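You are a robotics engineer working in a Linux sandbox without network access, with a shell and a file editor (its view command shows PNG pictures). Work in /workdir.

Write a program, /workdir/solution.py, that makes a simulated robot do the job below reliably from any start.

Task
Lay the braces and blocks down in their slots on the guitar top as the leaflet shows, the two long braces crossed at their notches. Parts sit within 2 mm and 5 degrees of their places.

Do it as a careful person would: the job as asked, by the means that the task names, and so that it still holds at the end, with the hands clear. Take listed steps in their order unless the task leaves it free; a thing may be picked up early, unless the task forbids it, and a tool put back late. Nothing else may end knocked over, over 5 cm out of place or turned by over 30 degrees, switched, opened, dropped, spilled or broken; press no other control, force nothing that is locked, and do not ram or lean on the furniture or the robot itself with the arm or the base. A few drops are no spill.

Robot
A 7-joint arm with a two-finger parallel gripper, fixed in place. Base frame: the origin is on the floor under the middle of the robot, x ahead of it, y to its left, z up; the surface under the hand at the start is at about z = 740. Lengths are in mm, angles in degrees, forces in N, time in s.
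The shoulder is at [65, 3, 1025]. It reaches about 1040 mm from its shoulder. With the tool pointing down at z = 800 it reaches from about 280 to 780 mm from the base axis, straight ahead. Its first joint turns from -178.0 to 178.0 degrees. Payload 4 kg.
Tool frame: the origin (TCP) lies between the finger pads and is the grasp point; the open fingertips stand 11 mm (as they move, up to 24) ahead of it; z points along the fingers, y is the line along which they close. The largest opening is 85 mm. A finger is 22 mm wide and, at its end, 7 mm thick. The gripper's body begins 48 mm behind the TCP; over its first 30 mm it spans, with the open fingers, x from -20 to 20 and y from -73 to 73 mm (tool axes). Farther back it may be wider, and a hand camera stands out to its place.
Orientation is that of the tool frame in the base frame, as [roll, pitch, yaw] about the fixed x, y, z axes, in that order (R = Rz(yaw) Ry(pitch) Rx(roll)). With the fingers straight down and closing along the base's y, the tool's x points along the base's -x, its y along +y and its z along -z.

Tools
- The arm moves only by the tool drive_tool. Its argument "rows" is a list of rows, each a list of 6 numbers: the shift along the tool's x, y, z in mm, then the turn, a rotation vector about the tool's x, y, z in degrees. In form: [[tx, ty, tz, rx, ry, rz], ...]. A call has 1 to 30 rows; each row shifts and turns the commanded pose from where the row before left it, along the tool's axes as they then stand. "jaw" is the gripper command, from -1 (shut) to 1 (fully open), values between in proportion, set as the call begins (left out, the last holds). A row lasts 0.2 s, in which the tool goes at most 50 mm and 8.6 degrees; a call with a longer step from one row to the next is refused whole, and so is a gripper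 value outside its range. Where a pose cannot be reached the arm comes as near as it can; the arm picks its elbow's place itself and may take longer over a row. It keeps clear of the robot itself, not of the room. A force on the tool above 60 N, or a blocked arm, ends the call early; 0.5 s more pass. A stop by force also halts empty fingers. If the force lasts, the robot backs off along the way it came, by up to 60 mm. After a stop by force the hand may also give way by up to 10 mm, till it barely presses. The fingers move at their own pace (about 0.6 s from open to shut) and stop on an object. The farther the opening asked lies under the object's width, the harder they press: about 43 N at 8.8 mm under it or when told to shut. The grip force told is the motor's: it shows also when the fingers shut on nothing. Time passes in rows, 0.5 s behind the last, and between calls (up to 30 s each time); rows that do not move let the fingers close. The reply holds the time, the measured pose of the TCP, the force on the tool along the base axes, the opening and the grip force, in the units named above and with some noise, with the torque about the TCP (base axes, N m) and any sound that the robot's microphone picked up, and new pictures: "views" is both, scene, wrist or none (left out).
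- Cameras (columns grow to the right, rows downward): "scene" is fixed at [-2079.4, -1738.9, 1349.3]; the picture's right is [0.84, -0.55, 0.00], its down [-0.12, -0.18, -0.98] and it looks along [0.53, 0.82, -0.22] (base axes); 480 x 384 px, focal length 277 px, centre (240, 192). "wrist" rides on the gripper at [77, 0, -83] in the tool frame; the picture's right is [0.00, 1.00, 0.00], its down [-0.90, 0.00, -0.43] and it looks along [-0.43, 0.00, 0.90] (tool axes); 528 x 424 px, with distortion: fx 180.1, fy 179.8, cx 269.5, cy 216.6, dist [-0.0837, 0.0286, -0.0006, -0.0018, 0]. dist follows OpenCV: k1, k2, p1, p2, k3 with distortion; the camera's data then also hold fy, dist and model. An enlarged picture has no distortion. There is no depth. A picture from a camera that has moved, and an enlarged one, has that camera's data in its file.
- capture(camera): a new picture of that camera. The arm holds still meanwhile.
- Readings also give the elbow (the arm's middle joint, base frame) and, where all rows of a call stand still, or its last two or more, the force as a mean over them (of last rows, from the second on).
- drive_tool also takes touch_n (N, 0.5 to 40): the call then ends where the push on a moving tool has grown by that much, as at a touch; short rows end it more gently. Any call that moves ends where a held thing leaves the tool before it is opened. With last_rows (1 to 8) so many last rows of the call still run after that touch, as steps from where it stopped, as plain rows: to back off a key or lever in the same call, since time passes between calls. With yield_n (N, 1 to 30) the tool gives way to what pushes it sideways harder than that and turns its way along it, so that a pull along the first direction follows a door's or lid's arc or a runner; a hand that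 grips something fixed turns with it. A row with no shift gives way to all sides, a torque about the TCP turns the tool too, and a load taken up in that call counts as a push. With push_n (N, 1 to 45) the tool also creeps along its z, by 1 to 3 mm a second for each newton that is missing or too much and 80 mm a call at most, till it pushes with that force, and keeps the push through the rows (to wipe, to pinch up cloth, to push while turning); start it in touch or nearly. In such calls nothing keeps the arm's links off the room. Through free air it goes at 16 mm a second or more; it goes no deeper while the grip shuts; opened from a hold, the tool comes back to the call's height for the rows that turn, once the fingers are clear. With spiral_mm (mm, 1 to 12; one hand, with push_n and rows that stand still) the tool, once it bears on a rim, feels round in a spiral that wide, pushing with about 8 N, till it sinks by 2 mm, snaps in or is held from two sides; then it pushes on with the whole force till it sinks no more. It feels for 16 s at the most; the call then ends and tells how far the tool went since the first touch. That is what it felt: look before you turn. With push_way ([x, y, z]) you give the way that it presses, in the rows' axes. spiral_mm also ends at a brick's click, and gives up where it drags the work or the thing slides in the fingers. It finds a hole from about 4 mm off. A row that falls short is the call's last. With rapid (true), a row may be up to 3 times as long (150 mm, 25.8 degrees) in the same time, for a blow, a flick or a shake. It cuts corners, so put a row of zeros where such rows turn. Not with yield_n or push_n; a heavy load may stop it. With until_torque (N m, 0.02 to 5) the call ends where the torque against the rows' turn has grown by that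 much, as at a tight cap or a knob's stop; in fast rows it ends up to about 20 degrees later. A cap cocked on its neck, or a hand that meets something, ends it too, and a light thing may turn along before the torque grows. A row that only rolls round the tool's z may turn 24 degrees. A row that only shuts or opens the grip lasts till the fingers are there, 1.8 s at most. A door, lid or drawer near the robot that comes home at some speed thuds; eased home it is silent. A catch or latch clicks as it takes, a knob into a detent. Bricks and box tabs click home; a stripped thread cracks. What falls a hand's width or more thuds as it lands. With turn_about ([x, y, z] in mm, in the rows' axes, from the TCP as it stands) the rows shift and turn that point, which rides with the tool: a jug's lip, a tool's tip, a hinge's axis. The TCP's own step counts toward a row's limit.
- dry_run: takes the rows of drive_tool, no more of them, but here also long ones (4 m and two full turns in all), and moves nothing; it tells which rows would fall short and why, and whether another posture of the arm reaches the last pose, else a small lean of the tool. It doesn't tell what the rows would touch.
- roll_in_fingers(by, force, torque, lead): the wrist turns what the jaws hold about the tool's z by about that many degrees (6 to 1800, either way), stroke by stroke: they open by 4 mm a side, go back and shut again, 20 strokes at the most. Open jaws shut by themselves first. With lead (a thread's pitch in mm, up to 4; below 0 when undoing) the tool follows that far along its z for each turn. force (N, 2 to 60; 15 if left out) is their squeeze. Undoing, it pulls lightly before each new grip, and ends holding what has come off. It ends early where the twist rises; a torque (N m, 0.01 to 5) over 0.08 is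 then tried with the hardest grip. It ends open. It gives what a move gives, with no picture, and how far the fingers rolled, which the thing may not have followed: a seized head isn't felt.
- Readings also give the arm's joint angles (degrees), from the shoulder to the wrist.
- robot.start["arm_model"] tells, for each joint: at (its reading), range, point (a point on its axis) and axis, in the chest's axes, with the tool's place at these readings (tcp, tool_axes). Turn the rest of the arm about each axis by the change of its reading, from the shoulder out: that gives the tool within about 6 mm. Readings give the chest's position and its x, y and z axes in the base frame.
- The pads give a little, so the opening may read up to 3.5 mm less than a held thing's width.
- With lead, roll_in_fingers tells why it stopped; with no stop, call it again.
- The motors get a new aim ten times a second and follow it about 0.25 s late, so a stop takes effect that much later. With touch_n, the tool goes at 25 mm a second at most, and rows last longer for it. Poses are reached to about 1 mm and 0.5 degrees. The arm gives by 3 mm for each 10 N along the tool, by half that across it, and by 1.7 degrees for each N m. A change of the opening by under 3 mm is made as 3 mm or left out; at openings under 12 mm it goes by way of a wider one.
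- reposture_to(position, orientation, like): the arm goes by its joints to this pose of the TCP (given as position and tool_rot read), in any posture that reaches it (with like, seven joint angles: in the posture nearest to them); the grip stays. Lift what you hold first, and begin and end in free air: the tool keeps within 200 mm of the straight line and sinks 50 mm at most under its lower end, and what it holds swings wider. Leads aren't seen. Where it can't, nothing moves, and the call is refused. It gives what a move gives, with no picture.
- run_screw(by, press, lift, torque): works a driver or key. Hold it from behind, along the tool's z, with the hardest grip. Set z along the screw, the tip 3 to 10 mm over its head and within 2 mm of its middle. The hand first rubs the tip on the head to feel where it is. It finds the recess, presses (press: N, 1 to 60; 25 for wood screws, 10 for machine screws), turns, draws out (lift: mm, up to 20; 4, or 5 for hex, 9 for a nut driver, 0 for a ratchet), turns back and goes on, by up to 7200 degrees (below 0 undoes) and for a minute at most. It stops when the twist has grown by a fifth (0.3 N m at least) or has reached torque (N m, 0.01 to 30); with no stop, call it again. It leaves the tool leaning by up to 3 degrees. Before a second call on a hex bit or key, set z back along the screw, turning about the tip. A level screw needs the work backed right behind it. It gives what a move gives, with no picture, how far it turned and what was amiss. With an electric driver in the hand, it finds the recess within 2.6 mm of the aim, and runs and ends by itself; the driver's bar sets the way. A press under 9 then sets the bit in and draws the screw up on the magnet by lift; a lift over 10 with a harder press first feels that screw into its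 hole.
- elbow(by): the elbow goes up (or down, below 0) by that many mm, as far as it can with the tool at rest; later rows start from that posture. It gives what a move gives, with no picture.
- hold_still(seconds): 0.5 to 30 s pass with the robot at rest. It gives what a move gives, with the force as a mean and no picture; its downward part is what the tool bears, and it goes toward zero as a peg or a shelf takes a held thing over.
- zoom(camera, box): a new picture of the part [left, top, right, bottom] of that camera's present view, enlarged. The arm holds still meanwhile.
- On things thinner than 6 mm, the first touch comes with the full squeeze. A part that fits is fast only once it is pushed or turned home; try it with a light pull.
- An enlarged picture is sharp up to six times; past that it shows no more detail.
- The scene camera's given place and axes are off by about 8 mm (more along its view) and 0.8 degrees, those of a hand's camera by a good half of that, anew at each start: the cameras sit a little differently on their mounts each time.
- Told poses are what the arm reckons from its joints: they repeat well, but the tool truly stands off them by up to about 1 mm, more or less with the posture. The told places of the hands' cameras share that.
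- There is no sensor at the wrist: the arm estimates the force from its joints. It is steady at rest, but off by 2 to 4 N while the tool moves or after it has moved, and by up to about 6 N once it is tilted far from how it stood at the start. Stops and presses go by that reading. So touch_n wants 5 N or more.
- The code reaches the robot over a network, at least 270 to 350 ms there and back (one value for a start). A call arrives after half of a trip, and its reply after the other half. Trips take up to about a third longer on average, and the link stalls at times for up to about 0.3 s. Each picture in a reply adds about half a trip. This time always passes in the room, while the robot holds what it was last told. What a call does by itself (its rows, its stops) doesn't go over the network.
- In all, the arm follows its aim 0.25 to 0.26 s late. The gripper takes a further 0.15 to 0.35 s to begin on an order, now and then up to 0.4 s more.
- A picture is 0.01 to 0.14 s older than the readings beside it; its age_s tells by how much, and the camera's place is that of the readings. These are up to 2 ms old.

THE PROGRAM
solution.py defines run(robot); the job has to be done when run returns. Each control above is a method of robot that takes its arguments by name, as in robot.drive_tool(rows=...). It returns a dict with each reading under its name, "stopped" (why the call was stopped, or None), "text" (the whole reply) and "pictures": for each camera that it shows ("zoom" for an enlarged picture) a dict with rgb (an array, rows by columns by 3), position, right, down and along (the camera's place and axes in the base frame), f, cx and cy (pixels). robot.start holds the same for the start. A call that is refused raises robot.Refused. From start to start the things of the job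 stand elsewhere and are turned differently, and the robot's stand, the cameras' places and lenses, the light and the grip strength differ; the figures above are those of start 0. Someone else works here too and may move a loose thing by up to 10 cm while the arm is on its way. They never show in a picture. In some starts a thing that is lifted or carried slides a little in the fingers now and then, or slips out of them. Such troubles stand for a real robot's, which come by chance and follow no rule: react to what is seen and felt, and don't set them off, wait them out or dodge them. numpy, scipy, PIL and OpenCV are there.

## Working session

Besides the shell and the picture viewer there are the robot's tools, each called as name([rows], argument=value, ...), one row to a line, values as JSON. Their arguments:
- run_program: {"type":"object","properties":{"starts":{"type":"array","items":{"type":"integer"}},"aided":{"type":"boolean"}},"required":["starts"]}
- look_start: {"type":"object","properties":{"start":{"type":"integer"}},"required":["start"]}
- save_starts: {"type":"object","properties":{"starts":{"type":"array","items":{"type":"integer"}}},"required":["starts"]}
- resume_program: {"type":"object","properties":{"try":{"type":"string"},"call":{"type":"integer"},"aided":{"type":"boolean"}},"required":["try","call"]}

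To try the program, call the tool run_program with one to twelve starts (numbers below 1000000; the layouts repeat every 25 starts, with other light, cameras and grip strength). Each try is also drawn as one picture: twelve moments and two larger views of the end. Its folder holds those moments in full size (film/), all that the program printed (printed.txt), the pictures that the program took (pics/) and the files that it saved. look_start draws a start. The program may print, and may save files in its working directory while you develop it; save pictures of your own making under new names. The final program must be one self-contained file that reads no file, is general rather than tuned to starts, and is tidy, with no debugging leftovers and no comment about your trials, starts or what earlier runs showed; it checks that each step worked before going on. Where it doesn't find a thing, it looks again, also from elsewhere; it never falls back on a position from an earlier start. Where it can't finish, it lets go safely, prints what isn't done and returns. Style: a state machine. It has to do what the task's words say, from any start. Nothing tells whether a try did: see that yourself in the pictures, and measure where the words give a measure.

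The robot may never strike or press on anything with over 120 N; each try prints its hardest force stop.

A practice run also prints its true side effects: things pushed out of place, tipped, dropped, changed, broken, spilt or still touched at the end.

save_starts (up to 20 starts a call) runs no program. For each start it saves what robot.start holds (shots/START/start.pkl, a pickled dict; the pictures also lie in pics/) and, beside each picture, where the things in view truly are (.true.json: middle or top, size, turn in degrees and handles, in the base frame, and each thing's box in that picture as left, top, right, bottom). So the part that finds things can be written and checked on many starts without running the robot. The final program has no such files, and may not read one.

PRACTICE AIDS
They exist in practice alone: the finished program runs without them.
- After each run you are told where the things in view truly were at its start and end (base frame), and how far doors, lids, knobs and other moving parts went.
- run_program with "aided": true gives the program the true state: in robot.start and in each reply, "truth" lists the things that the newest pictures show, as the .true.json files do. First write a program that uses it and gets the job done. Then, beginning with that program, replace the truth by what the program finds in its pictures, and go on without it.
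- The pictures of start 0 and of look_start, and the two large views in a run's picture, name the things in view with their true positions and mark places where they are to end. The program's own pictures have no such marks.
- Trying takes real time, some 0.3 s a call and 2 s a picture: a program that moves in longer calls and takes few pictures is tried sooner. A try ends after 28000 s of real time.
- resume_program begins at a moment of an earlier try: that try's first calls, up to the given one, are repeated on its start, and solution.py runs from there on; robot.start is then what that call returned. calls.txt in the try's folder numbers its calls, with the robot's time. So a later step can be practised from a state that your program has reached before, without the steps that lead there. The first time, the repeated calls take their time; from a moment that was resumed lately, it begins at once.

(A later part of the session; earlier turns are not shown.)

```bash
cd /workdir/dev; cat p4_scene.py p5_plan.py
```

```text
# ------------------------------------------------------------------ what lies on the bench
CELL = 1.5
GRID = np.stack(np.meshgrid(np.arange(-330, 620, CELL), np.arange(-760, 760, CELL), indexing="ij"), -1)


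class Part:
    """A brace or block.  A long brace is `sure` once its notch has been seen."""

    def __init__(self, kind, T):
        self.kind, self.pose, self.sure = kind, T, kind not in (LOWER, UPPER)

    @property
    def shape(self):
        return SHAPES[self.kind]

    @property
    def middle(self):
        return apply(self.pose, (0, 0, self.shape.height / 2))

    def solid(self):
        return apply(self.pose, self.shape.vertices)


def bare_bench(view):
    """The pixels that show the green bench."""
    green = (view.woodiness < -0.06) & (view.blueness < -0.02) & (view.brightness > 20)
    level = np.median(view.woodiness[green]) if green.mean() > 0.02 else -0.16
    return (view.woodiness < 0.25 * level + 0.01) & (view.woodiness < -0.02) & (view.blueness < 0)


@functools.lru_cache(maxsize=None)
def plain_map(own_slot):
    """The distance from the board's wood on a grid of millimetres round the board's middle."""
    plain = np.ones((600, 600), np.uint8)
    around = np.radians(np.arange(0, 360, 10))
    hole = SOUND_HOLE[:2] + SOUND_HOLE[2] * np.c_[np.cos(around), np.sin(around)]
    polygons = [(BOARD_BOX[[0, 2, 6, 4]] * 1.02, 0), (MAT_POLYGON * 0.985, 1), (hole, 0)]
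    polygons += [(slot_outline(slot), 0) for slot in range(len(SLOTS)) if slot != own_slot]
    for points, value in polygons:
        cv2.fillPoly(plain, [np.rint((points[:, 1::-1] + 300) * 16).astype(np.int32)], value, cv2.LINE_8, 4)
    return cv2.distanceTransform(plain, cv2.DIST_L2, 3)


class Scene:
    """The board, the bench's bounds in the board frame, the leaflet and the parts."""

    def __init__(self, board):
        self.board, self.level = board, board[2, 3]
        self.bounds = self.leaflet = self.rest = None
        self.loose, self.laid = [], {}

    def parts(self, *without):
        return [p for p in self.loose + list(self.laid.values()) if p not in without]

    def fixtures(self):
        solids = [apply(self.board, BOARD_BOX)]
        solids += [apply(self.board, np.vstack([bout, bout * (1, 1, 0)])) for bout in MAT_BOUTS]
        solids += [] if self.leaflet is None else [apply(self.leaflet, LEAFLET)]
        return solids

    def rest_bars(self):
        return [] if self.rest is None else [apply(self.rest, bar) for bar in REST_BARS]

    def covered(self, view, *without, margin=2.0):
        """The pixels that the fingers, the plate's rest or known parts take up."""
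        mask = view.fingers(margin) | view.paint(self.rest_bars()[:2], grow=1)
        for part in self.parts(*without):
            if view.faces(part.solid()):
                mask |= view.paint_part(part.kind, part.pose, grow=2)
        return mask

    def off_bench(self, view):
        """The pixels in which the bench cannot show."""
        mask = view.paint([s for s in self.fixtures() if view.faces(s)], grow=2)
        at = apply(inv(self.board), view.on_level(self.level))[:, :2]
        return mask | ~((at > self.bounds[0] + 3) & (at < self.bounds[1] - 3)).all(1).reshape(mask.shape)

    def plain(self, points, own_slot=None):
        """How far points at the mat's height keep off any wood of the board, in mm."""
        cells = np.rint(apply(inv(self.board), points)[:, :2] + 300).astype(int).clip(0, 599)
        return plain_map(own_slot)[cells[:, 0], cells[:, 1]]

    def wooden(self, view, own_slot=None):
        """The pixels in which wood of the board may show, against which a part does not stand out."""
        return (self.plain(view.on_level(self.level + MAT_TOP), own_slot) < 1.5).reshape(view.warm.shape)

    # -------------------------------------------------------------- the fixed things
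    def votes(self, views, masks, height):
        """For each cell of the grid at this height, how many views have it in their mask."""
        points = apply(self.board, np.dstack([GRID, np.full(GRID.shape[:2], height)]))
        counts = np.zeros((len(masks[0]),) + GRID.shape[:2], np.uint8)
        for view, own in zip(views, masks):
            pixels = view.project(points).astype(np.float32)
            for count, mask in zip(counts, own):
                count += cv2.remap(mask.astype(np.uint8), pixels, None, cv2.INTER_NEAREST)
        return counts

    def map_bench(self, views):
        """Find the bench's edges and the leaflet."""
        masks = [(bare_bench(view) & ~view.fingers(), ~view.fingers()) for view in views]
        green, seen = self.votes(views, masks, 0.0)
        bare = cv2.morphologyEx((green > 0).astype(np.uint8), cv2.MORPH_OPEN, np.ones((7, 7), np.uint8)) > 0
        spans = [np.flatnonzero(bare.sum(1 - axis) > 60)[[0, -1]] for axis in (0, 1)]
        self.bounds = np.array([GRID[i, j] for i, j in zip(*spans)])
        within = ((GRID > self.bounds[0]) & (GRID < self.bounds[1])).all(-1) & (GRID[..., 0] > BOARD_HALF[0] + 5)
        taken = np.where(within & (seen > 0), np.where(bare, -1.0, 1.0), 0.0).astype(np.float32)
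        size, best = int(560 / CELL), (0.0, None)
        local = (np.stack(np.meshgrid(*[np.arange(size)] * 2, indexing="ij"), -1) - size // 2) * CELL
        for angle in np.arange(-30, 30.1, 1.0):
            x, y = np.moveaxis(local @ pose(yaw=angle)[:2, :2], -1, 0)
            depth = np.minimum(x + LEAFLET_HALF[0], LEAFLET_HALF[1] - np.abs(y))
            model = (np.sign(depth) * (np.abs(depth) < 20) * (x < 40)).astype(np.float32)
            match = cv2.filter2D(taken, -1, model, borderType=cv2.BORDER_CONSTANT) / np.abs(model).sum()
            _, score, _, (col, row) = cv2.minMaxLoc(match)
            if score > max(best[0], 0.5):
                best = score, self.board @ pose((*GRID[row, col], 0), angle)
        self.leaflet = best[1]

    # -------------------------------------------------------------- the parts
    def evidence(self, view, *without):
        """The view, where it can tell nothing, where it shows wood and where the bare bench."""
        unknown = self.covered(view, *without) | self.off_bench(view)
        bare = bare_bench(view)
        return view, unknown, ~unknown & ~bare & (view.warm > 0), ~unknown & bare

    def judge(self, evidence, kind, T, reaches=(5, 3, 1.5)):
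        """Fit a part lying on the bench: pose, the area of wood it explains, and its truth (0 to 1)."""
        shape = SHAPES[kind]
        evidence = [e for e in evidence if e[0].inside(e[0].project(apply(T, shape.points[::9]))).any()]
        on_rest = kind == PLATE and T[2, 3] > self.level + 5

        def bars(view, T):
            return view.paint([apply(raised(T, -REST_HEIGHT), bar) for bar in REST_BARS[:2]] if on_rest else [])

        sights = [(view, unknown | bars(view, T)) for view, unknown, _, _ in evidence]
        T, share = fit_part(sights, kind, T, reaches=reaches)
        right = wrong = 0.0
        for view, _, wood, bare in evidence:
            mask = view.paint_part(kind, T) | bars(view, T)
            area = (np.linalg.norm(T[:3, 3] - view.eye) / view.focal[0]) ** 2
            right, wrong = right + area * (mask & wood).sum(), wrong + area * (mask & bare).sum()
        return T, (right - wrong) * (0.5 + share), min(share + 0.3, 1.0) * right / (right + wrong + 1e-6)

    def guesses(self, cells, dark):
        """The parts and poses that a patch of cells might be."""
        middle, sides, angle = cv2.minAreaRect(cells.astype(np.float32))
        angle, length = (angle, sides[0]) if sides[0] > sides[1] else (angle + 90, sides[1])
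        for kind in {SLOTS[slot][0] for slot in range(len(SLOTS)) if slot not in self.laid} - {UPPER} | {LOWER}:
            shape = SHAPES[kind]
            if (shape.colour == "dark") != dark or not 0.6 * shape.length < length + 4 < 1.25 * shape.length + 30:
                continue
            spare = (length - shape.length) / 2
            for along, turn, up in itertools.product((-spare, 0, spare) if abs(spare) > 4 else (0,),
                                                     (0, 30, 60) if shape.length < 20 else (0,),
                                                     (REST_HEIGHT,) if kind == PLATE else (0,)):
                yield kind, self.board @ pose((*middle, up), angle + turn) @ pose((along, 0, 0))

    def find_parts(self, views):
        """Find the loose parts anew; those that have not moved are kept as they are."""
        known, rest = self.loose, self.rest
        self.loose, self.rest = [], None
        evidence = [self.evidence(view) for view in views]
        for part in known:
            T, _, truth = self.judge(evidence, part.kind, part.pose, reaches=(2, 1.5))
            if truth > 0.8 and np.linalg.norm(T[:3, 3] - part.pose[:3, 3]) < 3:
                self.loose.append(part)
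        if any(part.kind == PLATE for part in self.loose) or not any(part.kind == PLATE for part in known):
            self.rest = rest
        for _ in range(2):
            evidence = [self.evidence(view) for view in views]
            masks = [(wood, cv2.erode(bare.astype(np.uint8), np.ones((2, 2), np.uint8)), wood & (2 * view.warm > view.yellow))
                     for view, _, wood, bare in evidence]
            wood, bare, dark = self.votes(views, masks, 3.0)
            count, labels, stats, _ = cv2.connectedComponentsWithStats(((wood > 0) & (bare == 0)).astype(np.uint8))
            for label in np.flatnonzero(stats[1:, 4] * CELL ** 2 > 100) + 1:
                patch = labels == label
                tries = [(kind, *self.judge(evidence, kind, T))
                         for kind, T in self.guesses(GRID[patch], dark[patch].sum() > 0.4 * wood[patch].sum())]
                kind, T, _, truth = max(tries, key=lambda t: t[2], default=(None, None, 0, 0))
                if truth > 0.7:
                    self.add(Part(kind, T))

    def add(self, part):
        self.loose.append(part)
        if part.kind == PLATE and part.pose[2, 3] > self.level + 5:
            self.rest = raised(part.pose, -REST_HEIGHT)


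# ------------------------------------------------------------------ room for the hand
ABOVE, HOVER = 70.0, 32.0
PAD = np.array([(x, 0, -z) for x in np.arange(-10.5, 11) for z in np.arange(0.25, 24, 0.5)])


def skin(points, step):
    """Points about `step` apart on the hull of these points."""
    found = []
    for a, b, c in points[ConvexHull(points).simplices]:
        count = int(max(np.linalg.norm(b - a), np.linalg.norm(c - a), np.linalg.norm(c - b)) / step) + 1
        weights = np.array([(i, j, count - i - j) for i in range(count + 1) for j in range(count + 1 - i)])
        found.append(weights @ np.array([a, b, c]) / count)
    found = np.vstack([points] + found)
    return np.vstack([points, found[np.unique(np.floor(found / step), axis=0, return_index=True)[1]]])


@functools.lru_cache(maxsize=None)
def hand_points(opening):
    body, *fingers = finger_solids(opening)
    housing = [corners((-42, -45, -330), (42, 45, -78)), corners((40, -45, -125), (102, 45, -68))]
    return np.vstack([skin(solid, step) for solid, step in
                      zip([body] + fingers + housing, (10, 3, 6, 3, 6, 25, 12))])


class Room:
    """The scene's solids, for asking how far points keep off them."""

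    def __init__(self, scene, *without, mat=True):
        self.scene = scene
        solids = [s for i, s in enumerate(scene.fixtures()) if mat or i not in (1, 2)]
        solids += scene.rest_bars() + [part.solid() for part in scene.parts(*without)]
        self.solids = [(s.min(0) - 30, s.max(0) + 30, np.unique(ConvexHull(s).equations.round(5), axis=0))
                       for s in solids]
        self.to_board = inv(scene.board)

    def clearance(self, points):
        """The least distance to a solid or a wall, 30 at the most."""
        least = min(30.0, *(self.scene.bounds[1] - apply(self.to_board, points)[:, :2].max(0)))
        lowest, highest = points.min(0), points.max(0)
        for low, high, planes in self.solids:
            if (lowest < high).all() and (highest > low).all():
                near = points[((points > low) & (points < high)).all(1)]
                least = (near @ planes[:, :3].T + planes[:, 3]).max(1).min(initial=least)
        return least

    def around_hand(self, T, opening):
        return self.clearance(apply(T, hand_points(round(opening))))


# ------------------------------------------------------------------ ways to take and lay a part
Grasp = collections.namedtuple("Grasp", "tool opening width axis direct")


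def seatings(kind, T):
    """The poses in which a part of this kind is as good as at T."""
    shape = SHAPES[kind]
    step = 360 if kind in (LOWER, UPPER) else 90 if shape.length == shape.width else 180
    return [T @ pose(yaw=turn) for turn in range(0, 360, step)]


def stance(part):
    """A frame under the part's middle with z upwards, and the part's axes along its x, y and z."""
    turn = part.pose[:3, :3]
    up = int(np.abs(turn[2]).argmax())
    axes = [axis for axis in range(3) if axis != up] + [up]
    frame = np.eye(4)
    frame[:3, 0], frame[:3, 2] = turn[:, axes[0]], turn[:, up] * np.sign(turn[2, up])
    frame[:3, 1] = np.cross(frame[:3, 2], frame[:3, 0])
    frame[:3, 3] = part.middle - frame[:3, 2] * part.shape.size[up] / 2
    return frame, axes


def is_upright(part):
    return part.pose[2, 2] > 0.9


class Planner:
    """Chooses grasps, ways and places that the arm reaches and that touch nothing."""

    def __init__(self, arm, scene):
        self.arm, self.scene = arm, scene

    def workable(self, T):
        return self.arm.reaches(T, 1) and self.arm.reaches(raised(T, ABOVE), 1)

    def laying(self, part, held, seat, width, room=None):
        """The best seat for a part that is held so, with its cost; None if the hand does not fit."""
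        room, options = room or Room(self.scene, part, mat=False), []
        for T in seatings(part.kind, seat):
            tool = T @ inv(held)
            lowest = apply(tool, hand_points(round(width)))[:, 2].min() - self.scene.level
            if tool[2, 2] < -0.85 and lowest > SLOT_FLOOR + 0.4 and self.workable(tool):
                gap = room.around_hand(tool, width + RELEASE)
                if gap > 0.5:
                    spin = self.arm.joints(tool)[2]
                    options.append((3 * max(0, 3.5 - gap) + max(0, MAT_TOP - lowest) + (spin / 110) ** 2, T))
        return min(options, key=lambda option: option[0], default=None)

    def holds(self, part, direct):
        """Ways to hold the part, as (cost, closing axis, frame, offset, low, lean, roll, twist)."""
        frame, axes = stance(part)
        shape, height = part.shape, part.shape.size[axes[2]]
        if direct:
            lows = {max(MAT_TOP - SLOT_FLOOR + 0.7, height - d) if height > 5 else 1.0
                    for d in (min(0.62 * height, 19), 0.42 * height, 4.0)}
            tilts = [(lean, 0, 0) for lean in (0, 6, -6, 12, -12, 18, 24) if abs(lean) < 2.2 * height]
        else:
            lows = {max(1.0, height - 22), max(1.0, 0.45 * height), max(1.0, height - 3.5)}
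            tilts = list(itertools.product((0, 10, -10, 20, -20, 30, 40), (0, 7, -7, 14, -14), (0, 20, -20, 35, -35)))
        for turn in (0, 180, 90, 270):
            along, across = axes[:2] if turn % 180 == 0 else axes[1::-1]
            span = shape.size[along]
            if shape.size[across] > 70 or (direct and across != 1 and shape.length != shape.width):
                continue
            best = 42.0 if span > 250 and direct else 0.0
            reach = max(span / 2 - 8, 5) if not direct else 25 if span > 100 else 0.15 * span
            for offset, low, (lean, roll, skew) in itertools.product(
                    best + reach * np.array([0, 0.3, -0.3, 0.6, -0.6, 1, -1]), lows, tilts):
                top = height if axes[2] != 2 or along else shape.top(offset)
                if top - low - (shape.size[across] + 11) * abs(np.sin(np.radians(roll))) > 2.8:
                    cost = (3 * abs(offset - best) / reach + 5 * (low - min(lows)) / height + (lean / 10) ** 2
                            + (roll / 4) ** 2 + (skew / 9) ** 2)
                    yield cost, across, frame @ pose(yaw=turn) @ pose((offset, 0, 0)), top, low, lean, roll, skew

    def grasp(self, part, seat=None):
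        """The best grasp and its cost: one that can lay the part at `seat`, or any if that is None."""
        room, at_slot, best = Room(self.scene, part), Room(self.scene, part, mat=False), (np.inf, None)
        for cost, axis, frame, top, low, lean, roll, skew in sorted(self.holds(part, seat is not None), key=lambda h: h[0]):
            if cost >= best[0]:
                break
            width = part.shape.size[axis]
            tool = hand((0, 0, 0), skew, lean, roll) @ pose((0, 0, -tip_length(width)))
            if not self.arm.reaches(frame @ raised(tool, low), -15):
                continue
            span = width / np.cos(np.radians(skew)) + 2 * FINGER_HALF * abs(np.tan(np.radians(skew)))
            for play in (6.0, 3.5, 2.0):
                opening = max(span + 2 * play, 12.0)
                lowest = min(apply(tool, hand_points(round(o)))[:, 2].min() for o in (width, min(opening, 85)))
                T = raised(tool, low - lowest)
                pad = apply(T, PAD + (0, 0, tip_length(width)))
                T = frame @ shifted(T, -np.r_[pad[pad[:, 2] < top].mean(0)[:2], 0])
                gap = room.around_hand(T, opening) if opening <= 85 and self.workable(T) else -1
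                total = cost + 2.5 * max(0, 4 - gap) + (6 - play) + (self.arm.joints(T)[2] / 110) ** 2
                if gap > 0.7 and total < best[0]:
                    laying = (0, None) if seat is None else self.laying(part, inv(T) @ part.pose, seat, width, at_slot)
                    if laying is not None and total + laying[0] < best[0]:
                        best = total + laying[0], Grasp(T, opening, width, axis, seat is not None)
        return best

    def hover(self, part, held, seat):
        """The hand's pose beside the slot in which the camera has the part against plain ground."""
        room, options = Room(self.scene, part), []
        seen = part.shape.points[apply(held, part.shape.points)[:, 0] > -FINGER_HALF]
        ahead = apply(held, seen)[:, 0]
        for along, side, aside in itertools.product((0, 8, -8, 16, -16), (1, -1), (10, 16, 22, 28)):
            T = raised(seat, HOVER) @ pose((along, side * (part.shape.width + aside), 0))
            tool, points = T @ inv(held), apply(T, seen)
            eye = apply(tool, CAMERA_PLACE)
            behind = eye + (points - eye) * (self.scene.level + MAT_TOP - eye[2]) / (points[:, 2:] - eye[2])
            plain = np.minimum(self.scene.plain(behind), 5.0)
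            if self.arm.reaches(tool) and room.clearance(points) > 8:
                worth = 2 * plain[ahead > ahead.max() - 2].mean() + plain.mean()
                options.append((worth - (abs(along) + aside) / 20, tool))
        return max(options, key=lambda option: option[0], default=(0, raised(seat, ABOVE) @ inv(held)))[1]

    def free_place(self, part, held, width):
        """The hand's pose for setting the part down in the open, near by and within easy reach."""
        room, scene = Room(self.scene, part), self.scene
        yaw, lean, roll = hand_angles(self.arm.tool)
        options = []
        for x, y, turn in itertools.product(range(-140, 400, 30), range(-540, 541, 30), range(-90, 91, 30)):
            place = apply(scene.board, (x, y, 0))
            tool = hand(place, heading(scene.board) + turn, lean, roll / 2)
            radius = np.linalg.norm((place - self.arm.shoulder)[:2])
            if 370 < radius < 660 and abs(y) > BOARD_HALF[1] + 30:
                away = np.linalg.norm((place - self.arm.tool[:3, 3])[:2])
                options.append((away + abs(wrap(heading(scene.board) + turn - yaw)), tool))
        options.sort(key=lambda option: option[0])
        for margin in (29.0, 15.0):
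            for _, tool in options:
                points = apply(tool @ held, part.shape.points[::3])
                drop = scene.level - points[:, 2].min()
                points, tool = points + (0, 0, drop), raised(tool, drop)
                at = apply(inv(scene.board), points)[:, :2]
                if ((at > scene.bounds[0] + 25).all() and self.workable(tool) and room.clearance(points) > margin
                        and room.around_hand(tool, min(width + 30, 85)) > 8):
                    return tool
        return None

    def nudge(self, part):
        """Start and end of a slanting push on the part's end that swings it into the open."""
        room, (frame, axes), options = Room(self.scene, part), stance(part), []
        for turn, end, side, stroke in itertools.product((0, 180), (1, -1), (1, -1), (22, 16, 11)):
            x = end * (part.shape.size[axes[0]] / 2 + FINGER_HALF + 3)
            ends = [frame @ hand((at, side * aside, tip_length(0) + 1.3), turn)
                    for at, aside in ((x, 3.5), (x - end * (3 + stroke), 3.5 + stroke))]
            gap = min(room.around_hand(T, 0) for T in ends)
            if gap > 0.7 and all(self.workable(T) for T in ends):
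                options.append((stroke + 3 * min(gap, 4) - abs(self.arm.joints(ends[0])[2]) / 100, ends))
        return max(options, key=lambda option: option[0], default=(0, None))[1]

    def route(self, goal, carried=None, points=None):
        """Goals that take the hand, and the points that it carries, up, across and down to `goal`."""
        room, here = Room(self.scene, carried), self.arm.tool
        body = np.vstack([hand_points(round(self.arm.opening))] + ([] if points is None else [points]))

        def lifted(T, height):
            return raised(T, max(0.0, self.scene.level + height - apply(T, body)[:, 2].min()))

        def drawn_in(T, by):
            return shifted(T, -by * self.scene.board[:3, 0])

        best = (-np.inf, None)
        for back, height in itertools.product((0, 80, 160), (48, 66, 110)):
            ends = [lifted(here, height), lifted(goal, height)]
            vias = [drawn_in(T, min(back, max(0.0, apply(room.to_board, T[:3, 3])[0]))) for T in ends]
            goals = [ends[0]] + (vias if back else []) + [ends[1]]
            poses = self.arm.path(goals[1:], 22.0, goals[0], 4.0)
            if all(self.arm.reaches(T, -6) for T in poses):
                gap = min(room.clearance(apply(T, body)) for T in poses)
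                if gap > best[0]:
                    best = gap, goals + [goal]
                if gap > 14:
                    break
        return best[1] if best[0] > 3 else None
```

```bash
cd /workdir/dev; cat p6_job.py devlog.py dl.py
```

```text
# ------------------------------------------------------------------ the job
# Stations over the board: x, y, the camera's side, lean and distance.
CALIBRATION = [(-20, 0, 0, 22, 300), (0, 0, 100, 15, 260), (0, 90, 50, 0, 190),
               (0, -90, -50, 0, 190), (0, 0, -100, 15, 260)]
SURVEY = [(-70, -200, 3), (-70, -440, 3), (90, -440, 25), (90, -200, 25),
          (90, 200, 25), (90, 410, 25), (-70, 410, 3), (-70, 200, 3)]


class GiveUp(Exception):
    """The job cannot be finished."""


class Job:
    """A state machine: each state is a method that returns the next state."""

    def __init__(self, robot):
        self.robot, self.arm = robot, Arm(robot)
        self.scene = self.planner = None
        self.slot = self.part = self.grasp = self.held = self.seat = None
        self.tries = collections.Counter()

    def run(self):
        state = self.find_template
        while state is not None:
            try:
                log('state', state.__name__)
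                state = state()
            except (Blocked, self.robot.Refused) as trouble:
                log('TROUBLE', trouble)
                state = self.recover
            except GiveUp as reason:
                print("Not finished:", reason)
                state = None

    def count(self, what, limit):
        self.tries[what] += 1
        if self.tries[what] > limit:
            raise GiveUp(what)
        return self.tries[what]

    # -------------------------------------------------------------- helpers
    def travel(self, goal, opening=None):
        points = None if self.held is None else apply(self.held, self.part.shape.points[::3])
        goals = self.planner.route(goal, None if self.held is None else self.part, points)
        if goals is None:
            raise Blocked("no free way")
        self.arm.move(*goals, **({} if opening is None else {"jaw": jaw_for(opening)}))
        log('   at', np.round(self.arm.reply["joint angles"]).astype(int).tolist(), 'model', np.round(self.arm.joints(self.arm.tool)))

    def within_reach(self, T):
        """T, shifted to or from the shoulder as far as the arm needs."""
        outward = np.r_[(T[:3, 3] - self.arm.shoulder)[:2], 0]
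        outward /= np.linalg.norm(outward)
        options = (shifted(T, outward * by) for by in sorted(range(-300, 301, 10), key=abs))
        return next((option for option in options if self.arm.reaches(option, 4)), T)

    def look_at(self, *solids, margin=12.0):
        """A picture of the parts of these solids that the camera has ahead."""
        points = np.vstack(solids)
        return self.arm.look(np.vstack([points + step for step in corners((-margin, -margin, 0), (margin, margin, 1))]))

    def seat_of(self, slot):
        """The pose that the part is to have; the upper brace goes by the lower one's notch."""
        seat = slot_pose(self.scene.board, slot)
        if SLOTS[slot][0] == UPPER:
            miss = apply(self.scene.laid[slot - 1].pose, (NOTCH_AT, 0, 0)) - apply(seat, (NOTCH_AT, 0, 0))
            seat = shifted(seat, np.r_[np.clip(miss[:2], -0.7, 0.7), 0])
        return seat

    def board_in(self, view, hidden):
        """The board's pose as this view has it, which takes out what the arm is off by here."""
        board, marks = register(view, self.scene.board, hidden, (1.5, 1.5, 1e-3, 1e-3, 1e-3, 0.15), (2.5, 1.5, 1))
        log('   reg', untwist(inv(self.scene.board) @ board).round(2), len(marks[0]), round(marks[3], 2))
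        return board if len(marks[0]) > 15 else self.scene.board

    # -------------------------------------------------------------- states: getting to know the bench
    def find_template(self):
        arm = self.arm
        attempt = self.count("the template was not found", 8)
        patch = blue_patch(View(self.robot.start["pictures"]["wrist"], arm.opening, np.zeros(6)))
        side = 0.0 if patch is None else heading(pose(yaw=0)) + np.degrees(np.arctan2(*(patch.mean(0) - arm.shoulder[:2])[::-1]))
        side += (0, 0, 45, -45, 90, -90, 20, -20)[attempt - 1]

        def round_shoulder(radius, angle, height):
            return arm.shoulder + apply(pose(yaw=angle), (radius, 0, height))

        step = (round_shoulder(370, arm.bearing(arm.tool), 60) - arm.tool[:3, 3]) / 8
        arm.drive([shifted(arm.tool, step * i) for i in range(1, 9)], jaw=1)
        arm.unwind(hand(round_shoulder(400, side, 45), side, 15))
        view = arm.look(box=[0, 0, *PICTURE_SIZE])
        patch = blue_patch(view)
        if patch is None:
            return self.find_template
        guess = pose((*cv2.minAreaRect(patch)[0], BENCH_Z), side)
        self.scene = Scene(place_template(view, guess, 60, np.arange(-180, 180, 4.0)))
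        return self.calibrate

    def calibrate(self):
        arm, board, views, boards = self.arm, self.scene.board, [], []
        self.scene = None
        for x, y, yaw, lean, distance in CALIBRATION:
            arm.move(aimed(apply(board, (x, y, MAT_TOP)), heading(board) + yaw, lean, distance))
            views.append(arm.look(box=[100, 70, 430, 335]))
            boards.append(place_template(views[-1], board, 24, np.arange(-4, 4.1, 1.0)))
        found = calibrate(views, boards, BENCH_Z)
        if found is None:
            return self.find_template
        over_mat = hand(apply(found[0], (60, 45, MAT_TOP + tip_length(0))), heading(board))
        arm.move(raised(over_mat, 60), raised(over_mat, 15), jaw=-1)
        touched = arm.feel(raised(over_mat, -6))
        level = arm.tool[2, 3] - tip_length(0) - MAT_TOP
        arm.move(raised(over_mat, 120))
        found = calibrate(views, boards, level) if touched and abs(level - BENCH_Z) < 5 else None
        if found is None:
            return self.find_template
        log('level', level, found[1].round(2))
        self.scene, arm.mount_error = Scene(found[0]), found[1]
        self.planner = Planner(arm, self.scene)
        return self.survey

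    def survey(self):
        arm, scene, views = self.arm, self.scene, []
        again = self.count("parts were not found where they had been seen", 40) - 1
        sway = np.array([np.sin(2.4 * again), np.sin(1.3 * again)]) * (30, 25)
        for x, y, lean in SURVEY:
            target = apply(scene.board, (x + sway[0], y + sway[1], 0))
            station = self.within_reach(aimed(target, heading(scene.board), lean, 330))
            if scene.bounds is None or views:
                arm.move(station, jaw=1)
            else:
                self.travel(station)
                arm.set_jaws(85, 3)
            views.append(arm.look(box=[45, 0, 485, 353]))
        if scene.leaflet is None:
            scene.map_bench(views)
        scene.find_parts(views)
        log('found', len(scene.loose), [p.kind[:6] for p in scene.loose], dump=dict(views=views, scene=scene))
        return self.choose

    # -------------------------------------------------------------- states: taking a part
    def choose(self):
        scene = self.scene
        self.slot = next((slot for slot in range(len(SLOTS)) if slot not in scene.laid), None)
        if self.slot is None:
            return self.finish
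        kind = SLOTS[self.slot][0]
        parts = [p for p in scene.loose if p.kind == kind or (kind in (LOWER, UPPER) and not p.sure)]
        if not parts:
            self.count(f"the {kind} was not found", 1)
            return self.survey
        self.count(f"the {kind} would not go into slot {self.slot + 1}", 25)
        if kind in (LOWER, UPPER) and not any(p.sure for p in parts):
            self.part = min(parts, key=lambda p: p.kind != kind)
            return self.read_notch
        parts = [p for p in parts if p.sure]
        for seat in (self.seat_of(self.slot), None):
            options = [(*self.planner.grasp(p, seat), p) for p in parts if seat is None or is_upright(p)]
            cost, self.grasp, self.part = min(options, key=lambda option: option[0], default=(0, None, None))
            if self.grasp is not None:
                log('SLOT', self.slot, kind, 'cost', round(cost, 1), self.grasp[1:], np.round(hand_angles(inv(self.part.pose) @ self.grasp.tool)))
                return self.approach
        return self.nudge

    def read_notch(self):
        """Tell the long braces and their ends apart, by a slanting look at the middle."""
        part, scene = self.part, self.scene
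        first = 1 if apply(inv(part.pose), scene.board[:3, 3])[1] < 0 else -1
        for side in (first, -first):
            yaw = heading(scene.board) + wrap(heading(part.pose) - heading(scene.board), 180)
            station = self.within_reach(aimed(apply(part.pose, (0, 85 * side, 0)), yaw, 15, 190))
            self.travel(station, 85)
            view = self.look_at(apply(part.pose, corners((-45, -5, 0), (45, 5, 16))))
            _, unknown, wood, bare = scene.evidence(view, part)
            T, _ = fit_part([(view, unknown)], LOWER, part.pose, (1e-3, 4, 1e-3, 1e-3, 1e-3, 2), (4, 2))
            options = [(kind, T @ pose(yaw=turn)) for kind in (LOWER, UPPER) for turn in (0, 180)]
            masks = [view.paint_part(*option) for option in options]
            notches = [np.any(masks, 0) & ~mask for mask in masks]
            open_share = [(notch & bare).sum() / max(notch.sum(), 1) for notch in notches]
            log('   notch', np.round(open_share, 2))
            second, best = np.argsort(open_share)[-2:]
            if open_share[best] > open_share[second] + 0.25:
                (part.kind, part.pose), part.sure = options[best], True
                return self.choose
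        return self.survey

    def approach(self):
        """Look at the part from over it, and come down round it."""
        arm, scene, part = self.arm, self.scene, self.part
        self.travel(raised(self.grasp.tool, ABOVE), self.grasp.opening)
        view = self.look_at(part.solid(), margin=20)
        T, _, truth = scene.judge([scene.evidence(view, part)], part.kind, part.pose)
        change = untwist(inv(part.pose) @ T)
        log('   look', change.round(2)[[0, 1, 5]], round(truth, 2))
        if truth < 0.75 or np.linalg.norm(change[:2]) > 6:
            return self.survey
        tool = T @ inv(part.pose) @ self.grasp.tool
        part.pose = T
        arm.move(raised(tool, ABOVE - 12))
        arm.descend(tool, (7, 4, 0))
        log('   down', untwist(inv(tool) @ arm.tool).round(2), arm.reply["stopped"])
        if arm.tool[2, 3] > tool[2, 3] + 1.5:
            arm.move(raised(arm.tool, ABOVE))
            return self.survey
        return self.grip

    def grip(self):
        arm, part, grasp = self.arm, self.part, self.grasp
        arm.set_jaws(0, 3)
        log('   grip', arm.opening, arm.reply["gripper_force"], arm.reply["force"])
        if not -4.5 < arm.opening - grasp.width < (2 if grasp.direct else grasp.opening - grasp.width - 3):
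            arm.set_jaws(grasp.opening, 3)
            arm.move(raised(arm.tool, ABOVE))
            return self.survey
        self.held = squared(inv(arm.tool) @ part.pose, part.shape, grasp.axis)
        if not grasp.direct:
            return self.set_down
        view = self.look_at(part.solid())
        T, share = fit_part([(view, self.scene.covered(view, part, margin=1) | self.scene.wooden(view))], part.kind, arm.tool @ self.held,
                            (1.5, 0.7, 1e-3, 1e-3, 1e-3, 0.5), (2, 1.5, 1))
        log('   gripfit', untwist(inv(arm.tool @ self.held) @ T).round(2)[[0, 1, 5]], round(share, 2))
        self.held = inv(arm.tool) @ T
        return self.carry

    # -------------------------------------------------------------- states: laying it
    def carry(self):
        """Bring the part beside its slot, and see both in one picture."""
        arm, scene, part = self.arm, self.scene, self.part
        laying = self.planner.laying(part, self.held, self.seat_of(self.slot), self.grasp.width)
        if laying is None:
            return self.set_down
        seat = laying[1]
        self.travel(self.planner.hover(part, self.held, seat))
        part.pose = arm.tool @ self.held
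        view = self.look_at(part.solid(), apply(seat, part.shape.corners))
        part.pose = arm.tool @ self.held
        T, share = fit_part([(view, view.fingers(1) | scene.wooden(view))], part.kind, part.pose, (1.5, 0.7, 1e-3, 1e-3, 1e-3, 0.5), (2, 1.5, 1))
        log('   inhand', untwist(inv(part.pose) @ T).round(2)[[0, 1, 5]], round(share, 2), arm.opening, dump=dict(views=[view], held=self.held, kind=part.kind, scene=scene))
        part.pose, self.held = T, inv(arm.tool) @ T
        self.seat = self.board_in(view, scene.covered(view)) @ inv(scene.board) @ seat
        return self.lower

    def lower(self):
        """Feel the part down into the slot."""
        arm, part = self.arm, self.part
        goal = self.seat @ inv(self.held)
        entry = part.shape.height if part.kind == UPPER else MAT_TOP - SLOT_FLOOR
        arm.move(raised(goal, HOVER - 4))
        if not arm.descend(goal, (entry + 8, entry + 6, entry + 4, entry + 2)):
            log('   step', untwist(inv(raised(goal, entry + 2)) @ arm.tool).round(2))
            arm.feel(raised(goal, -4), 6, 2)
        log('   seat', untwist(inv(goal) @ arm.tool).round(2), arm.reply["force"], bool(arm.reply["stopped"]))
        if arm.tool[2, 3] - goal[2, 3] > 1.3 and part.kind != PLATE:
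            arm.drive([arm.command] * 3, push_n=8, spiral_mm=2.5, push_way=(-arm.tool[2, :3]).tolist())
            arm.command = arm.tool
            log('   spiral', untwist(inv(goal) @ arm.tool).round(2), arm.reply["text"].split("the tool went")[-1][:150].replace("\n", " | "))
        return self.release

    def release(self):
        arm, part = self.arm, self.part
        part.pose = arm.tool @ self.held
        arm.set_jaws(self.grasp.width + RELEASE, 3)
        self.held = None
        arm.move(raised(arm.tool, 8), raised(arm.tool, ABOVE))
        return self.check

    def check(self):
        """See that the part lies in its slot."""
        arm, scene, part = self.arm, self.scene, self.part
        seat = min(seatings(part.kind, slot_pose(scene.board, self.slot)), key=lambda T: -T[:3, 0] @ part.pose[:3, 0])
        part.pose = seat
        view = self.look_at(part.solid(), margin=25)
        board = self.board_in(view, scene.covered(view))
        seen = board @ inv(scene.board) @ seat
        T, share = fit_part([(view, scene.covered(view, part, margin=1) | scene.wooden(view, self.slot))], part.kind, seen, (2, 2, 1e-3, 1e-3, 1e-3, 2), (2.5, 1.5, 1), 3.5)
        log('   check', untwist(inv(seen) @ T).round(2)[[0, 1, 5]], round(share, 2), dump=dict(views=[view], kind=part.kind, seen=seen, scene=scene))
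        part.pose = scene.board @ inv(board) @ T
        scene.loose.remove(part)
        scene.laid[self.slot] = part
        return self.choose

    # -------------------------------------------------------------- states: getting a part within reach
    def set_down(self):
        """Put the part down in the open, to take it anew."""
        arm, part = self.arm, self.part
        place = self.planner.free_place(part, self.held, self.grasp.width)
        if place is None:
            raise GiveUp(f"there is no room to set the {part.kind} down")
        self.travel(raised(place, 25))
        arm.feel(raised(place, -8), 6, 3)
        frame, axes = stance(Part(part.kind, arm.tool @ self.held))
        part.pose = pose((*frame[:2, 3], self.scene.level), heading(frame))
        arm.move(raised(arm.tool, 1.2))
        arm.set_jaws(min(arm.opening + 20, 85), 3)
        self.held = None
        arm.move(raised(arm.tool, 8), raised(arm.tool, ABOVE))
        return self.survey

    def nudge(self):
        """Swing a part that lies too close to something into the open."""
        arm = self.arm
        ends = self.planner.nudge(self.part)
        if ends is None:
            raise GiveUp(f"the {self.part.kind} cannot be reached")
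        self.travel(raised(ends[0], ABOVE), 0)
        if not arm.feel(ends[0], 7, 5):
            arm.feel(ends[1], 10, 3)
        arm.move(raised(arm.tool, ABOVE))
        return self.survey

    def recover(self):
        arm = self.arm
        self.count("the arm was blocked again and again", 12)
        log('   opening', arm.opening, arm.tool[:3, 3].round(), arm.reply["text"][-300:].replace("\n", " | "))
        if self.held is not None and arm.opening > self.grasp.width - 4:
            return self.set_down
        self.held = None
        arm.command = arm.tool
        arm.move(raised(arm.tool, 40))
        arm.look(box=[0, 0, *PICTURE_SIZE])
        return self.survey

    def finish(self):
        self.travel(self.within_reach(aimed(apply(self.scene.board, (-20, 0, MAT_TOP)), heading(self.scene.board), 22, 300)), 85)
        self.arm.look(box=[100, 70, 430, 335])
        print("All braces and blocks lie in their slots.")


def squared(held, shape, axis):
    """The pose in the tool frame once the pads have squared the part up along this axis."""
    normal, middle = held[:3, axis] * np.sign(held[1, axis]), apply(held, (0, 0, shape.height / 2))
    pivot = middle - np.outer(held[:3, 0], held[:3, 0]) @ middle * (axis != 0)
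    turn = np.cross(normal, (0, 1, 0))
    turn *= np.degrees(np.arccos(np.clip(normal[1], -1, 1))) / (np.linalg.norm(turn) + 1e-12)
    return pose(pivot * (1, 0, 1)) @ twist(np.r_[0, 0, 0, turn]) @ pose(-pivot) @ held


def run(robot):
    Job(robot).run()


# ---- dev
import pickle as _pk, time as _tm
_N=[0]; _JOB=[]
def _pic(v):
    M=v.tool@MOUNT
    return dict(rgb=v.rgb.astype(np.uint8),f=v.focal[0],cx=v.centre[0]+.5,cy=v.centre[1]+.5,position=M[:3,3],right=M[:3,0],down=M[:3,1],along=M[:3,2],opening=v.opening,err=untwist(inv(M)@v.camera))
def _scene(S):
    return dict(board=S.board,bounds=S.bounds,leaflet=S.leaflet,rest=S.rest,loose=[(p.kind,p.pose,p.sure) for p in S.loose],laid={k:(p.kind,p.pose) for k,p in S.laid.items()})
def _tr(J,d):
    if 'held' not in d or not d['truth']: return ''
    m=J.part.middle; t=min(d['truth'],key=lambda t:np.linalg.norm(m-t['centre']))
    return f" truth {((t['centre']-m)@J.arm.tool[:3,:3]).round(1)} {wrap(t['yaw']-heading(J.part.pose),180):.0f} tilt {t.get('tilt')}"
def log(*a,dump=None):
    J=_JOB[0]; tag=''
    if dump:
        _N[0]+=1; d=dict(dump); d['views']=[_pic(v) for v in d['views']]; d['scene']=_scene(d['scene']); d['truth']=J.arm.last_truth
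        tag=f' #{_N[0]}'+_tr(J,d); _pk.dump(d,open(f'd{_N[0]:03d}.pkl','wb'))
    with np.printoptions(suppress=True,linewidth=200), open('log.txt','a') as f: print(f"{J.arm.reply['time_s']:6.1f}",*a,tag,file=f)
def run(robot):
    J=Job(robot); _JOB.append(J); J.arm.last_truth=None; z=robot.zoom
    class R:
        def __getattr__(s,k): return getattr(robot,k)
        def zoom(s,**k):
            r=z(**k); J.arm.last_truth=r.get('truth'); return r
    J.arm.robot=R()
    J.run()
from lib import *
import json,glob,pickle
def load(f,err,opening=85):
    d=json.load(open(f[:-4]+'.json')); d['rgb']=cv2.imread(f)[:,:,::-1]; return View(d,opening,err)
def draw(v,kind,T,im=None,col=(255,0,255),k=1):
    im=cv2.resize(v.rgb.astype(np.uint8)[:,:,::-1],None,fx=k,fy=k,interpolation=cv2.INTER_CUBIC) if im is None else im
    for f in SHAPES[kind].faces: cv2.polylines(im,[np.rint(((v.project(apply(T,f))+.5)*k-.5)*16).astype(np.int32)],True,col,1,cv2.LINE_AA,4)
    return im
def sheet(ims,n,path='../pics/a.png',size=None):
    if size: ims=[cv2.resize(i,size,interpolation=cv2.INTER_AREA) for i in ims]
    ims=list(ims)+[ims[0]*0]*(-len(ims)%n); cv2.imwrite(path,np.vstack([np.hstack(ims[i:i+n]) for i in range(0,len(ims),n)]))
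def truth(s):
    th={}
    for c in ('scene','wrist'):
        for t in json.load(open(f'../shots/{s%25}/pics/000_{c}.true.json'))['things']: th[(t['name'],tuple(t['centre']))]=t
    return list(th.values())
def loadd(f):
    D=pickle.load(open(f,'rb')); D['views']=[View(d,d['opening'],d['err']) for d in D['views']]; s=D['scene']; S=Scene(s['board']); S.bounds,S.leaflet,S.rest=s['bounds'],s['leaflet'],s['rest']
    for k,T,sure in s['loose']: S.loose.append(Part(k,T)); S.loose[-1].sure=sure
    S.laid={i:Part(*v) for i,v in s['laid'].items()}; D['scene']=S; return D
def bgr(v): return v.rgb.astype(np.uint8)[:,:,::-1].copy()
def edge(im,m,col=(255,0,255)): cv2.drawContours(im,cv2.findContours(m.astype(np.uint8),cv2.RETR_LIST,1)[0],-1,col,1); return im
def crop(v,im,P,r,size=300):
    c=v.project(np.array(P,float)); return cv2.resize(cv2.getRectSubPix(im,(2*r,2*r),tuple(map(float,c))),(size,size),interpolation=cv2.INTER_CUBIC)
log=lambda *a,**k:None
```

```bash
cd /workdir; ls; ls runs; ls runs/014_start1 | head -50; cat runs/014_start1/log.txt | head -150; cat dev/tab.py
```

```text
all.txt
dev
pics
runs
shots
solution.py
start0
002_start1
004_start17
005_start0
005_start17
005_start18
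005_start5
006_start17
007_start17
008_start17
009_start0
009_start1
009_start11
009_start17
009_start19
009_start9
010_start0
011_start0
012_start0
013_start0
014_start1
014_start2
014_start3
014_start4
014_start5
014_start6
calls.txt
d001.pkl
d002.pkl
d003.pkl
d004.pkl
d005.pkl
d006.pkl
d007.pkl
d008.pkl
d009.pkl
d010.pkl
d011.pkl
d012.pkl
d013.pkl
d014.pkl
d015.pkl
d016.pkl
d017.pkl
d018.pkl
d019.pkl
d020.pkl
d021.pkl
d022.pkl
d023.pkl
d024.pkl
d025.pkl
d026.pkl
d027.pkl
d028.pkl
d029.pkl
d030.pkl
d031.pkl
d032.pkl
d033.pkl
d034.pkl
d035.pkl
d036.pkl
d037.pkl
d038.pkl
d039.pkl
d040.pkl
d041.pkl
d042.pkl
d043.pkl
d044.pkl
d045.pkl
d046.pkl
d047.pkl
d048.pkl
d049.pkl
   0.0 state find_template 
  10.3 state calibrate 
  39.9 level 740.5322568297356 [-2.91 -3.04 10.6  -0.7   0.24  0.36] 
  39.9 state survey 
  65.2 found 15 ['long l', 'bridge', 'flat s', 'short ', 'long l', 'tone b', 'tone b', 'thick ', 'short ', 'short ', 'square', 'short ', 'short ', 'short ', 'neck b']  #1
  65.2 state choose 
  65.2 SLOT 0 flat strip cost 0.3 (np.float64(28.0), np.float64(16.0), 1, True) [180.  -0.   0.] 
  65.2 state approach 
  72.8    at [54, 38, 0, 94, 0, 48, -55] model [507.  48. -55.] 
  72.8    look [-0.43 -0.28  0.03] 0.99 
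  80.0    down [ 0.01  0.16  0.15 -0.1  -0.2  -0.05] None 
  80.0 state grip 
  81.8    grip 15.9 31.9 [-1.0, 1.5, 1.1] 
  81.8    gripfit [ 0.16 -0.12 -0.08] 0.85 
  81.8 state carry 
  86.3    at [12, 33, -2, 111, 2, 36, -16] model [425.  36. -14.] 
  86.3    inhand [-0.15  0.01 -0.01] 1.0 15.9  #2 truth [0.9 1.4 0.7] 0 tilt 0
  86.3    reg [ 0.08  0.36  0.   -0.   -0.    0.1 ] 243 0.96 
  86.3 state lower 
  94.4    step [-0.02 -0.04 -0.41  0.1  -0.1   0.14] 
  96.7    seat [-0.12 -0.54  0.09  0.1   0.    0.14] [-2.0, 1.4, 0.3] True 
  96.7 state release 
 100.6 state check 
 100.6    reg [-0.3   0.24  0.   -0.   -0.   -0.04] 243 0.92 
 100.6    check [-0.48 -0.52  0.01] 0.98  #3
 100.6 state choose 
 100.6 SLOT 1 square cleat cost 0.0 (np.float64(29.0), np.float64(17.0), 1, True) [180.  -0.   0.] 
 100.6 state approach 
 105.7    at [-39, 54, 11, 59, -10, 67, 2] model [643.  67.  -3.] 
 105.7    look [-0.4  -0.47 -0.16] 0.98 
 112.8    down [-0.02  0.34  0.18  0.    0.2  -0.34] None 
 112.8 state grip 
 114.6    grip 16.8 32.4 [-3.0, 0.6, -0.3] 
 114.6    gripfit [-0.17  0.   -0.01] 0.52 
 114.6 state carry 
 116.7 TROUBLE stopped in row 5: the held thing left the tool; the commanded pose is now the measured one 
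 116.7 state recover 
 116.7    opening 0.0 [ 520. -431.  817.] 7, -9.9, 64.3, 2.3] | elbow: [328.1, -221.0, 1262.1] | joints allow a turn about the tool's z of: [200.0, -200.0] | chest position: [-0.2, 0.1, 1024.7] | chest axes: [[1.0, 0.0, 0.0], [0.0, 1.0, 0.0], [0.0, 0.0, 1.0]] | stopped in row 5: the held thing left the tool; the commanded pose is now the measured one 
 117.8 state survey 
 121.4    at [-28, 21, -2, 98, -1, 58, 27] model [490.  58.  28.] 
 144.9 found 14 ['long l', 'bridge', 'short ', 'long l', 'tone b', 'tone b', 'thick ', 'short ', 'short ', 'short ', 'short ', 'short ', 'neck b', 'square']  #4
 144.9 state choose 
 144.9 SLOT 1 square cleat cost 0.0 (np.float64(29.0), np.float64(17.0), 0, True) [-90.  -0.   0.] 
 144.9 state approach 
 151.6    at [-37, 54, 15, 60, -13, 67, -10] model [638.  66. -18.] 
 151.6    look [ 0.55 -0.48  0.31] 0.98 
 159.0    down [ 0.57  0.31  0.05  0.   -0.1   0.18] None 
 159.0 state grip 
 160.8    grip 16.8 32.1 [-0.6, -0.3, 0.1] 
 160.8    gripfit [ 0.    0.13 -0.07] 0.52 
 160.8 state carry 
 165.8    at [-20, 28, 11, 123, -10, 30, -7] model [365.  30. -17.] 
 165.8    inhand [-0.    0.11  0.11] 0.68 16.8  #5 truth [0.4 0.7 0.2] 0 tilt 0
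 165.8    reg [ 0.39  0.08 -0.   -0.    0.   -0.02] 57 0.92 
 165.8 state lower 
 172.7    step [-0.5   0.17 -0.09 -0.1   0.1   0.28] 
 175.0    seat [-0.08  0.03  0.11 -0.1   0.1   0.28] [-1.3, 0.9, 2.0] True 
 175.0 state release 
 178.7 state check 
 178.7    reg [-0.27  0.38  0.    0.   -0.   -0.05] 43 1.0 
 178.7    check [ 0.08 -1.27 -0.48] 0.96  #6
 178.7 state choose 
 178.7 SLOT 2 bridge plate cost 2.3 (np.float64(34.0), np.float64(22.0), 1, True) [180.  -0.   0.] 
 178.7 state approach 
 183.3    at [49, 29, -3, 110, 2, 41, -57] model [432.  41. -56.] 
 183.3    look [-0.21 -0.21 -0.5 ] 0.96 
 190.6    down [-0.23  0.16  0.15 -0.    0.4   0.1 ] None 
 190.6 state grip 
 192.5    grip 22.0 32.3 [-0.8, 1.0, 0.4] 
 192.5    gripfit [-0.58 -0.14 -0.14] 0.65 
 192.5 state carry 
 196.9    at [-20, 34, -6, 110, 6, 36, 10] model [430.  36.  15.] 
 196.9    inhand [-0.03  0.02 -0.07] 0.66 22.0  #7 truth [ 0.4  1.2 -0.1] 0 tilt 0
 196.9    reg [ 0.24  0.22 -0.   -0.   -0.   -0.24] 117 0.96 
 196.9 state lower 
 204.0    step [-0.08  0.06 -0.23 -0.    0.2   0.23] 
 206.0    seat [ 0.43 -0.04 -1.82 -0.    0.2   0.23] [-0.4, 1.6, 0.3] True 
 206.0 state release 
 209.7 state check 
 209.7    reg [-0.21 -0.08 -0.   -0.   -0.    0.01] 182 0.88 
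 209.7    check [-0.95  0.01 -0.55] 0.7  #8
 209.7 state choose 
 209.7 SLOT 3 short brace cost 0.6 (np.float64(19.0), np.float64(7.0), 1, True) [180.  -0.   0.] 
 209.7 state approach 
 213.8    at [-56, 33, 0, 105, 0, 43, 34] model [455.  43.  34.] 
 213.8    look [ 0.76 -0.26 -0.01] 0.96 
 220.9    down [ 0.51 -0.25 -0.15  0.   -0.1   0.23] None 
 220.9 state grip 
 222.7    grip 6.8 32.1 [-0.4, 1.3, -0.6] 
 222.7    gripfit [ 0.23 -0.03 -0.08] 0.83 
 222.7 state carry 
 228.5    at [-4, 28, -26, 128, 26, 29, 47] model [333.  26.  73.] 
 228.5    inhand [-2.13 -0.1  -0.03] 0.83 6.8  #9 truth [0.7 0.2 0.4] 0 tilt 0
 228.5    reg [ 0.31 -0.47  0.   -0.   -0.    0.01] 62 1.0 
 228.5 state lower 
 235.2    step [ 0.11  0.26 -0.58 -0.2  -0.2  -0.13] 
 237.3    seat [-0.09 -0.04 -0.18 -0.1  -0.1  -0.13] [-1.4, -0.8, 1.1] True 
 237.3 state release 
 240.8 state check 
 240.8    reg [-0.1  -0.34  0.   -0.    0.   -0.02] 125 1.0 
 240.8    check [-0.23  0.43  0.19] 0.89  #10
 240.8 state choose 
 240.8 SLOT 4 short brace cost 0.6 (np.float64(19.0), np.float64(7.0), 1, True) [-0. -0.  0.] 
 240.8 state approach 
 245.4    at [-35, 53, -6, 62, 5, 65, 37] model [632.  65.  39.] 
 245.4    look [0.82 0.29 0.1 ] 0.99 
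 252.8    down [-0.54 -0.79  0.03  0.    0.2  -0.32] None 
 252.8 state grip 
 254.6    grip 6.8 32.3 [-1.8, 1.9, 1.5] 
 254.6    gripfit [-0.09  0.1  -0.05] 0.84 
 254.6 state carry 
 259.6    at [-6, 43, -26, 95, 23, 47, 61] model [499.  45.  81.] 
 259.6    inhand [-0.04  0.03 -0.07] 0.82 6.8  #11 truth [-0.8  0.   0.9] 0 tilt 1
 259.6    reg [-0.63 -0.28  0.   -0.    0.   -0.05] 65 0.97 
 259.6 state lower 
 266.4    step [-0.65  0.12  0.4  -0.1  -0.    0.12] 
 268.3    seat [-0.43  0.22 -3.09 -0.1  -0.    0.12] [-2.5, 0.7, 1.9] True 
 285.7    spiral [ 0.94  0.42  1.61 -0.1   0.7  -0.07]  since the first touch: [0.1, 1.4, -4.3] | chest position: [-0.4, 0.0, 1024.7] | chest axes: [[1.0, 0.0, 0.0002], [0.0, 1.0, 0.0001], [-0.0002, -0.0001, 1 
 285.7 state release 
 289.9 state check 
 289.9    reg [-0.02 -0.27 -0.    0.    0.    0.  ] 112 0.92 
 289.9    check [ 1.45  0.13 -0.  ] 1.0  #12
 289.9 state choose 
 289.9 SLOT 5 short brace cost 0.2 (np.float64(19.0), np.float64(7.0), 1, True) [180.  -0.   0.] 
 289.9 state approach 
 294.7    at [38, 48, 0, 72, 0, 60, -41] model [600.  60. -41.] 
 294.7    look [-0.39 -0.59  0.07] 0.99 
 302.0    down [-0.57 -0.07  0.05  0.    0.2  -0.16] None 
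 302.0 state grip 
 304.0    grip 6.8 31.3 [-0.8, 1.4, 0.3] 
 304.0    gripfit [ 0.03 -0.13  0.16] 0.84 
 304.0 state carry 
 308.8    at [2, 26, 8, 126, -8, 28, -30] model [348.  28. -38.] 
 308.8    inhand [0.07 0.03 0.03] 1.0 6.8  #13 truth [0.2 0.8 0.7] 0 tilt 1
 308.8    reg [-0.46  0.58  0.    0.   -0.   -0.01] 103 0.98 
 308.8 state lower 
 315.6    step [ 0.43  0.05  0.08  0.1  -0.   -0.26] 
 317.6    seat [ 0.29  0.05  0.08  0.   -0.1  -0.26] [0.2, 0.5, 0.7] True 
 317.6 state release 
 321.3 state check 
 321.3    reg [-0.33  0.3   0.    0.   -0.   -0.02] 171 1.0 
 321.3    check [-0.73  0.09 -0.06] 1.0  #14
 321.3 state choose 
 321.3 SLOT 6 short brace cost 0.4 (np.float64(19.0), np.float64(7.0), 1, True) [180.  -0.   0.] 
 321.3 state approach 
 325.5    at [31, 50, 3, 69, -2, 62, -46] model [611.  62. -47.] 
 325.5    look [-0.51 -0.72  0.3 ] 0.99 
 332.8    down [ 0.23 -0.14  0.41  0.1   0.2  -0.15] None 
 332.8 state grip 
 334.7    grip 6.8 31.8 [0.1, 0.2, 0.8] 
import re,sys,glob,numpy as np
def parse(f):
    rows=[]; cur=None
    for l in open(f):
        w=l.split()
        if len(w)<2: continue
        v=re.search(r'\[([-\d. e]+)\]',l); v=np.array(v.group(1).split(),float) if v else None
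        if w[1]=='SLOT': cur=dict(slot=int(w[2]),t=float(w[0]),ang=v,run=f.split('/')[-2][4:]); rows.append(cur)
        elif cur is not None and w[1] in('look','down','gripfit','inhand','reg','step','seat','spiral','check') and v is not None:
            k=w[1] if not(w[1]=='reg' and 'reg' in cur) else 'reg2'; cur[k]=v; cur[k+'_r']=l[l.index(']')+1:].strip()
    return rows
if __name__=='__main__':
  R=[r for f in sorted(glob.glob(f'../runs/{sys.argv[1]}_*/log.txt')) for r in parse(f)]
  np.set_printoptions(suppress=True,precision=2,linewidth=200)
  for r in R:
    odd=('look' in r and float(r['look_r'].split()[0])<.85) or ('inhand' in r and (float(r['inhand_r'].split()[0])<.6 or abs(r['inhand'][0])>.45))
    if odd: print(r['run'],r['slot'],r['t'],'look',r['look'],r['look_r'],'grip',r.get('gripfit'),r.get('gripfit_r'),'inhand',r.get('inhand'),r.get('inhand_r'))
  ok=[r for r in R if 'seat' in r]
  for k in ('look','gripfit','inhand','reg','step','seat'):
    A=np.array([r[k] for r in ok if k in r]); print(k,'med',np.median(A,0),'sd',1.48*np.median(abs(A-np.median(A,0)),0))
  for r in ok:
    if 'spiral' in r: print(r['run'],r['slot'],'seat',r['seat'],'sp',r['spiral'][:3],'chk',r.get('check'),r['ang'])
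```

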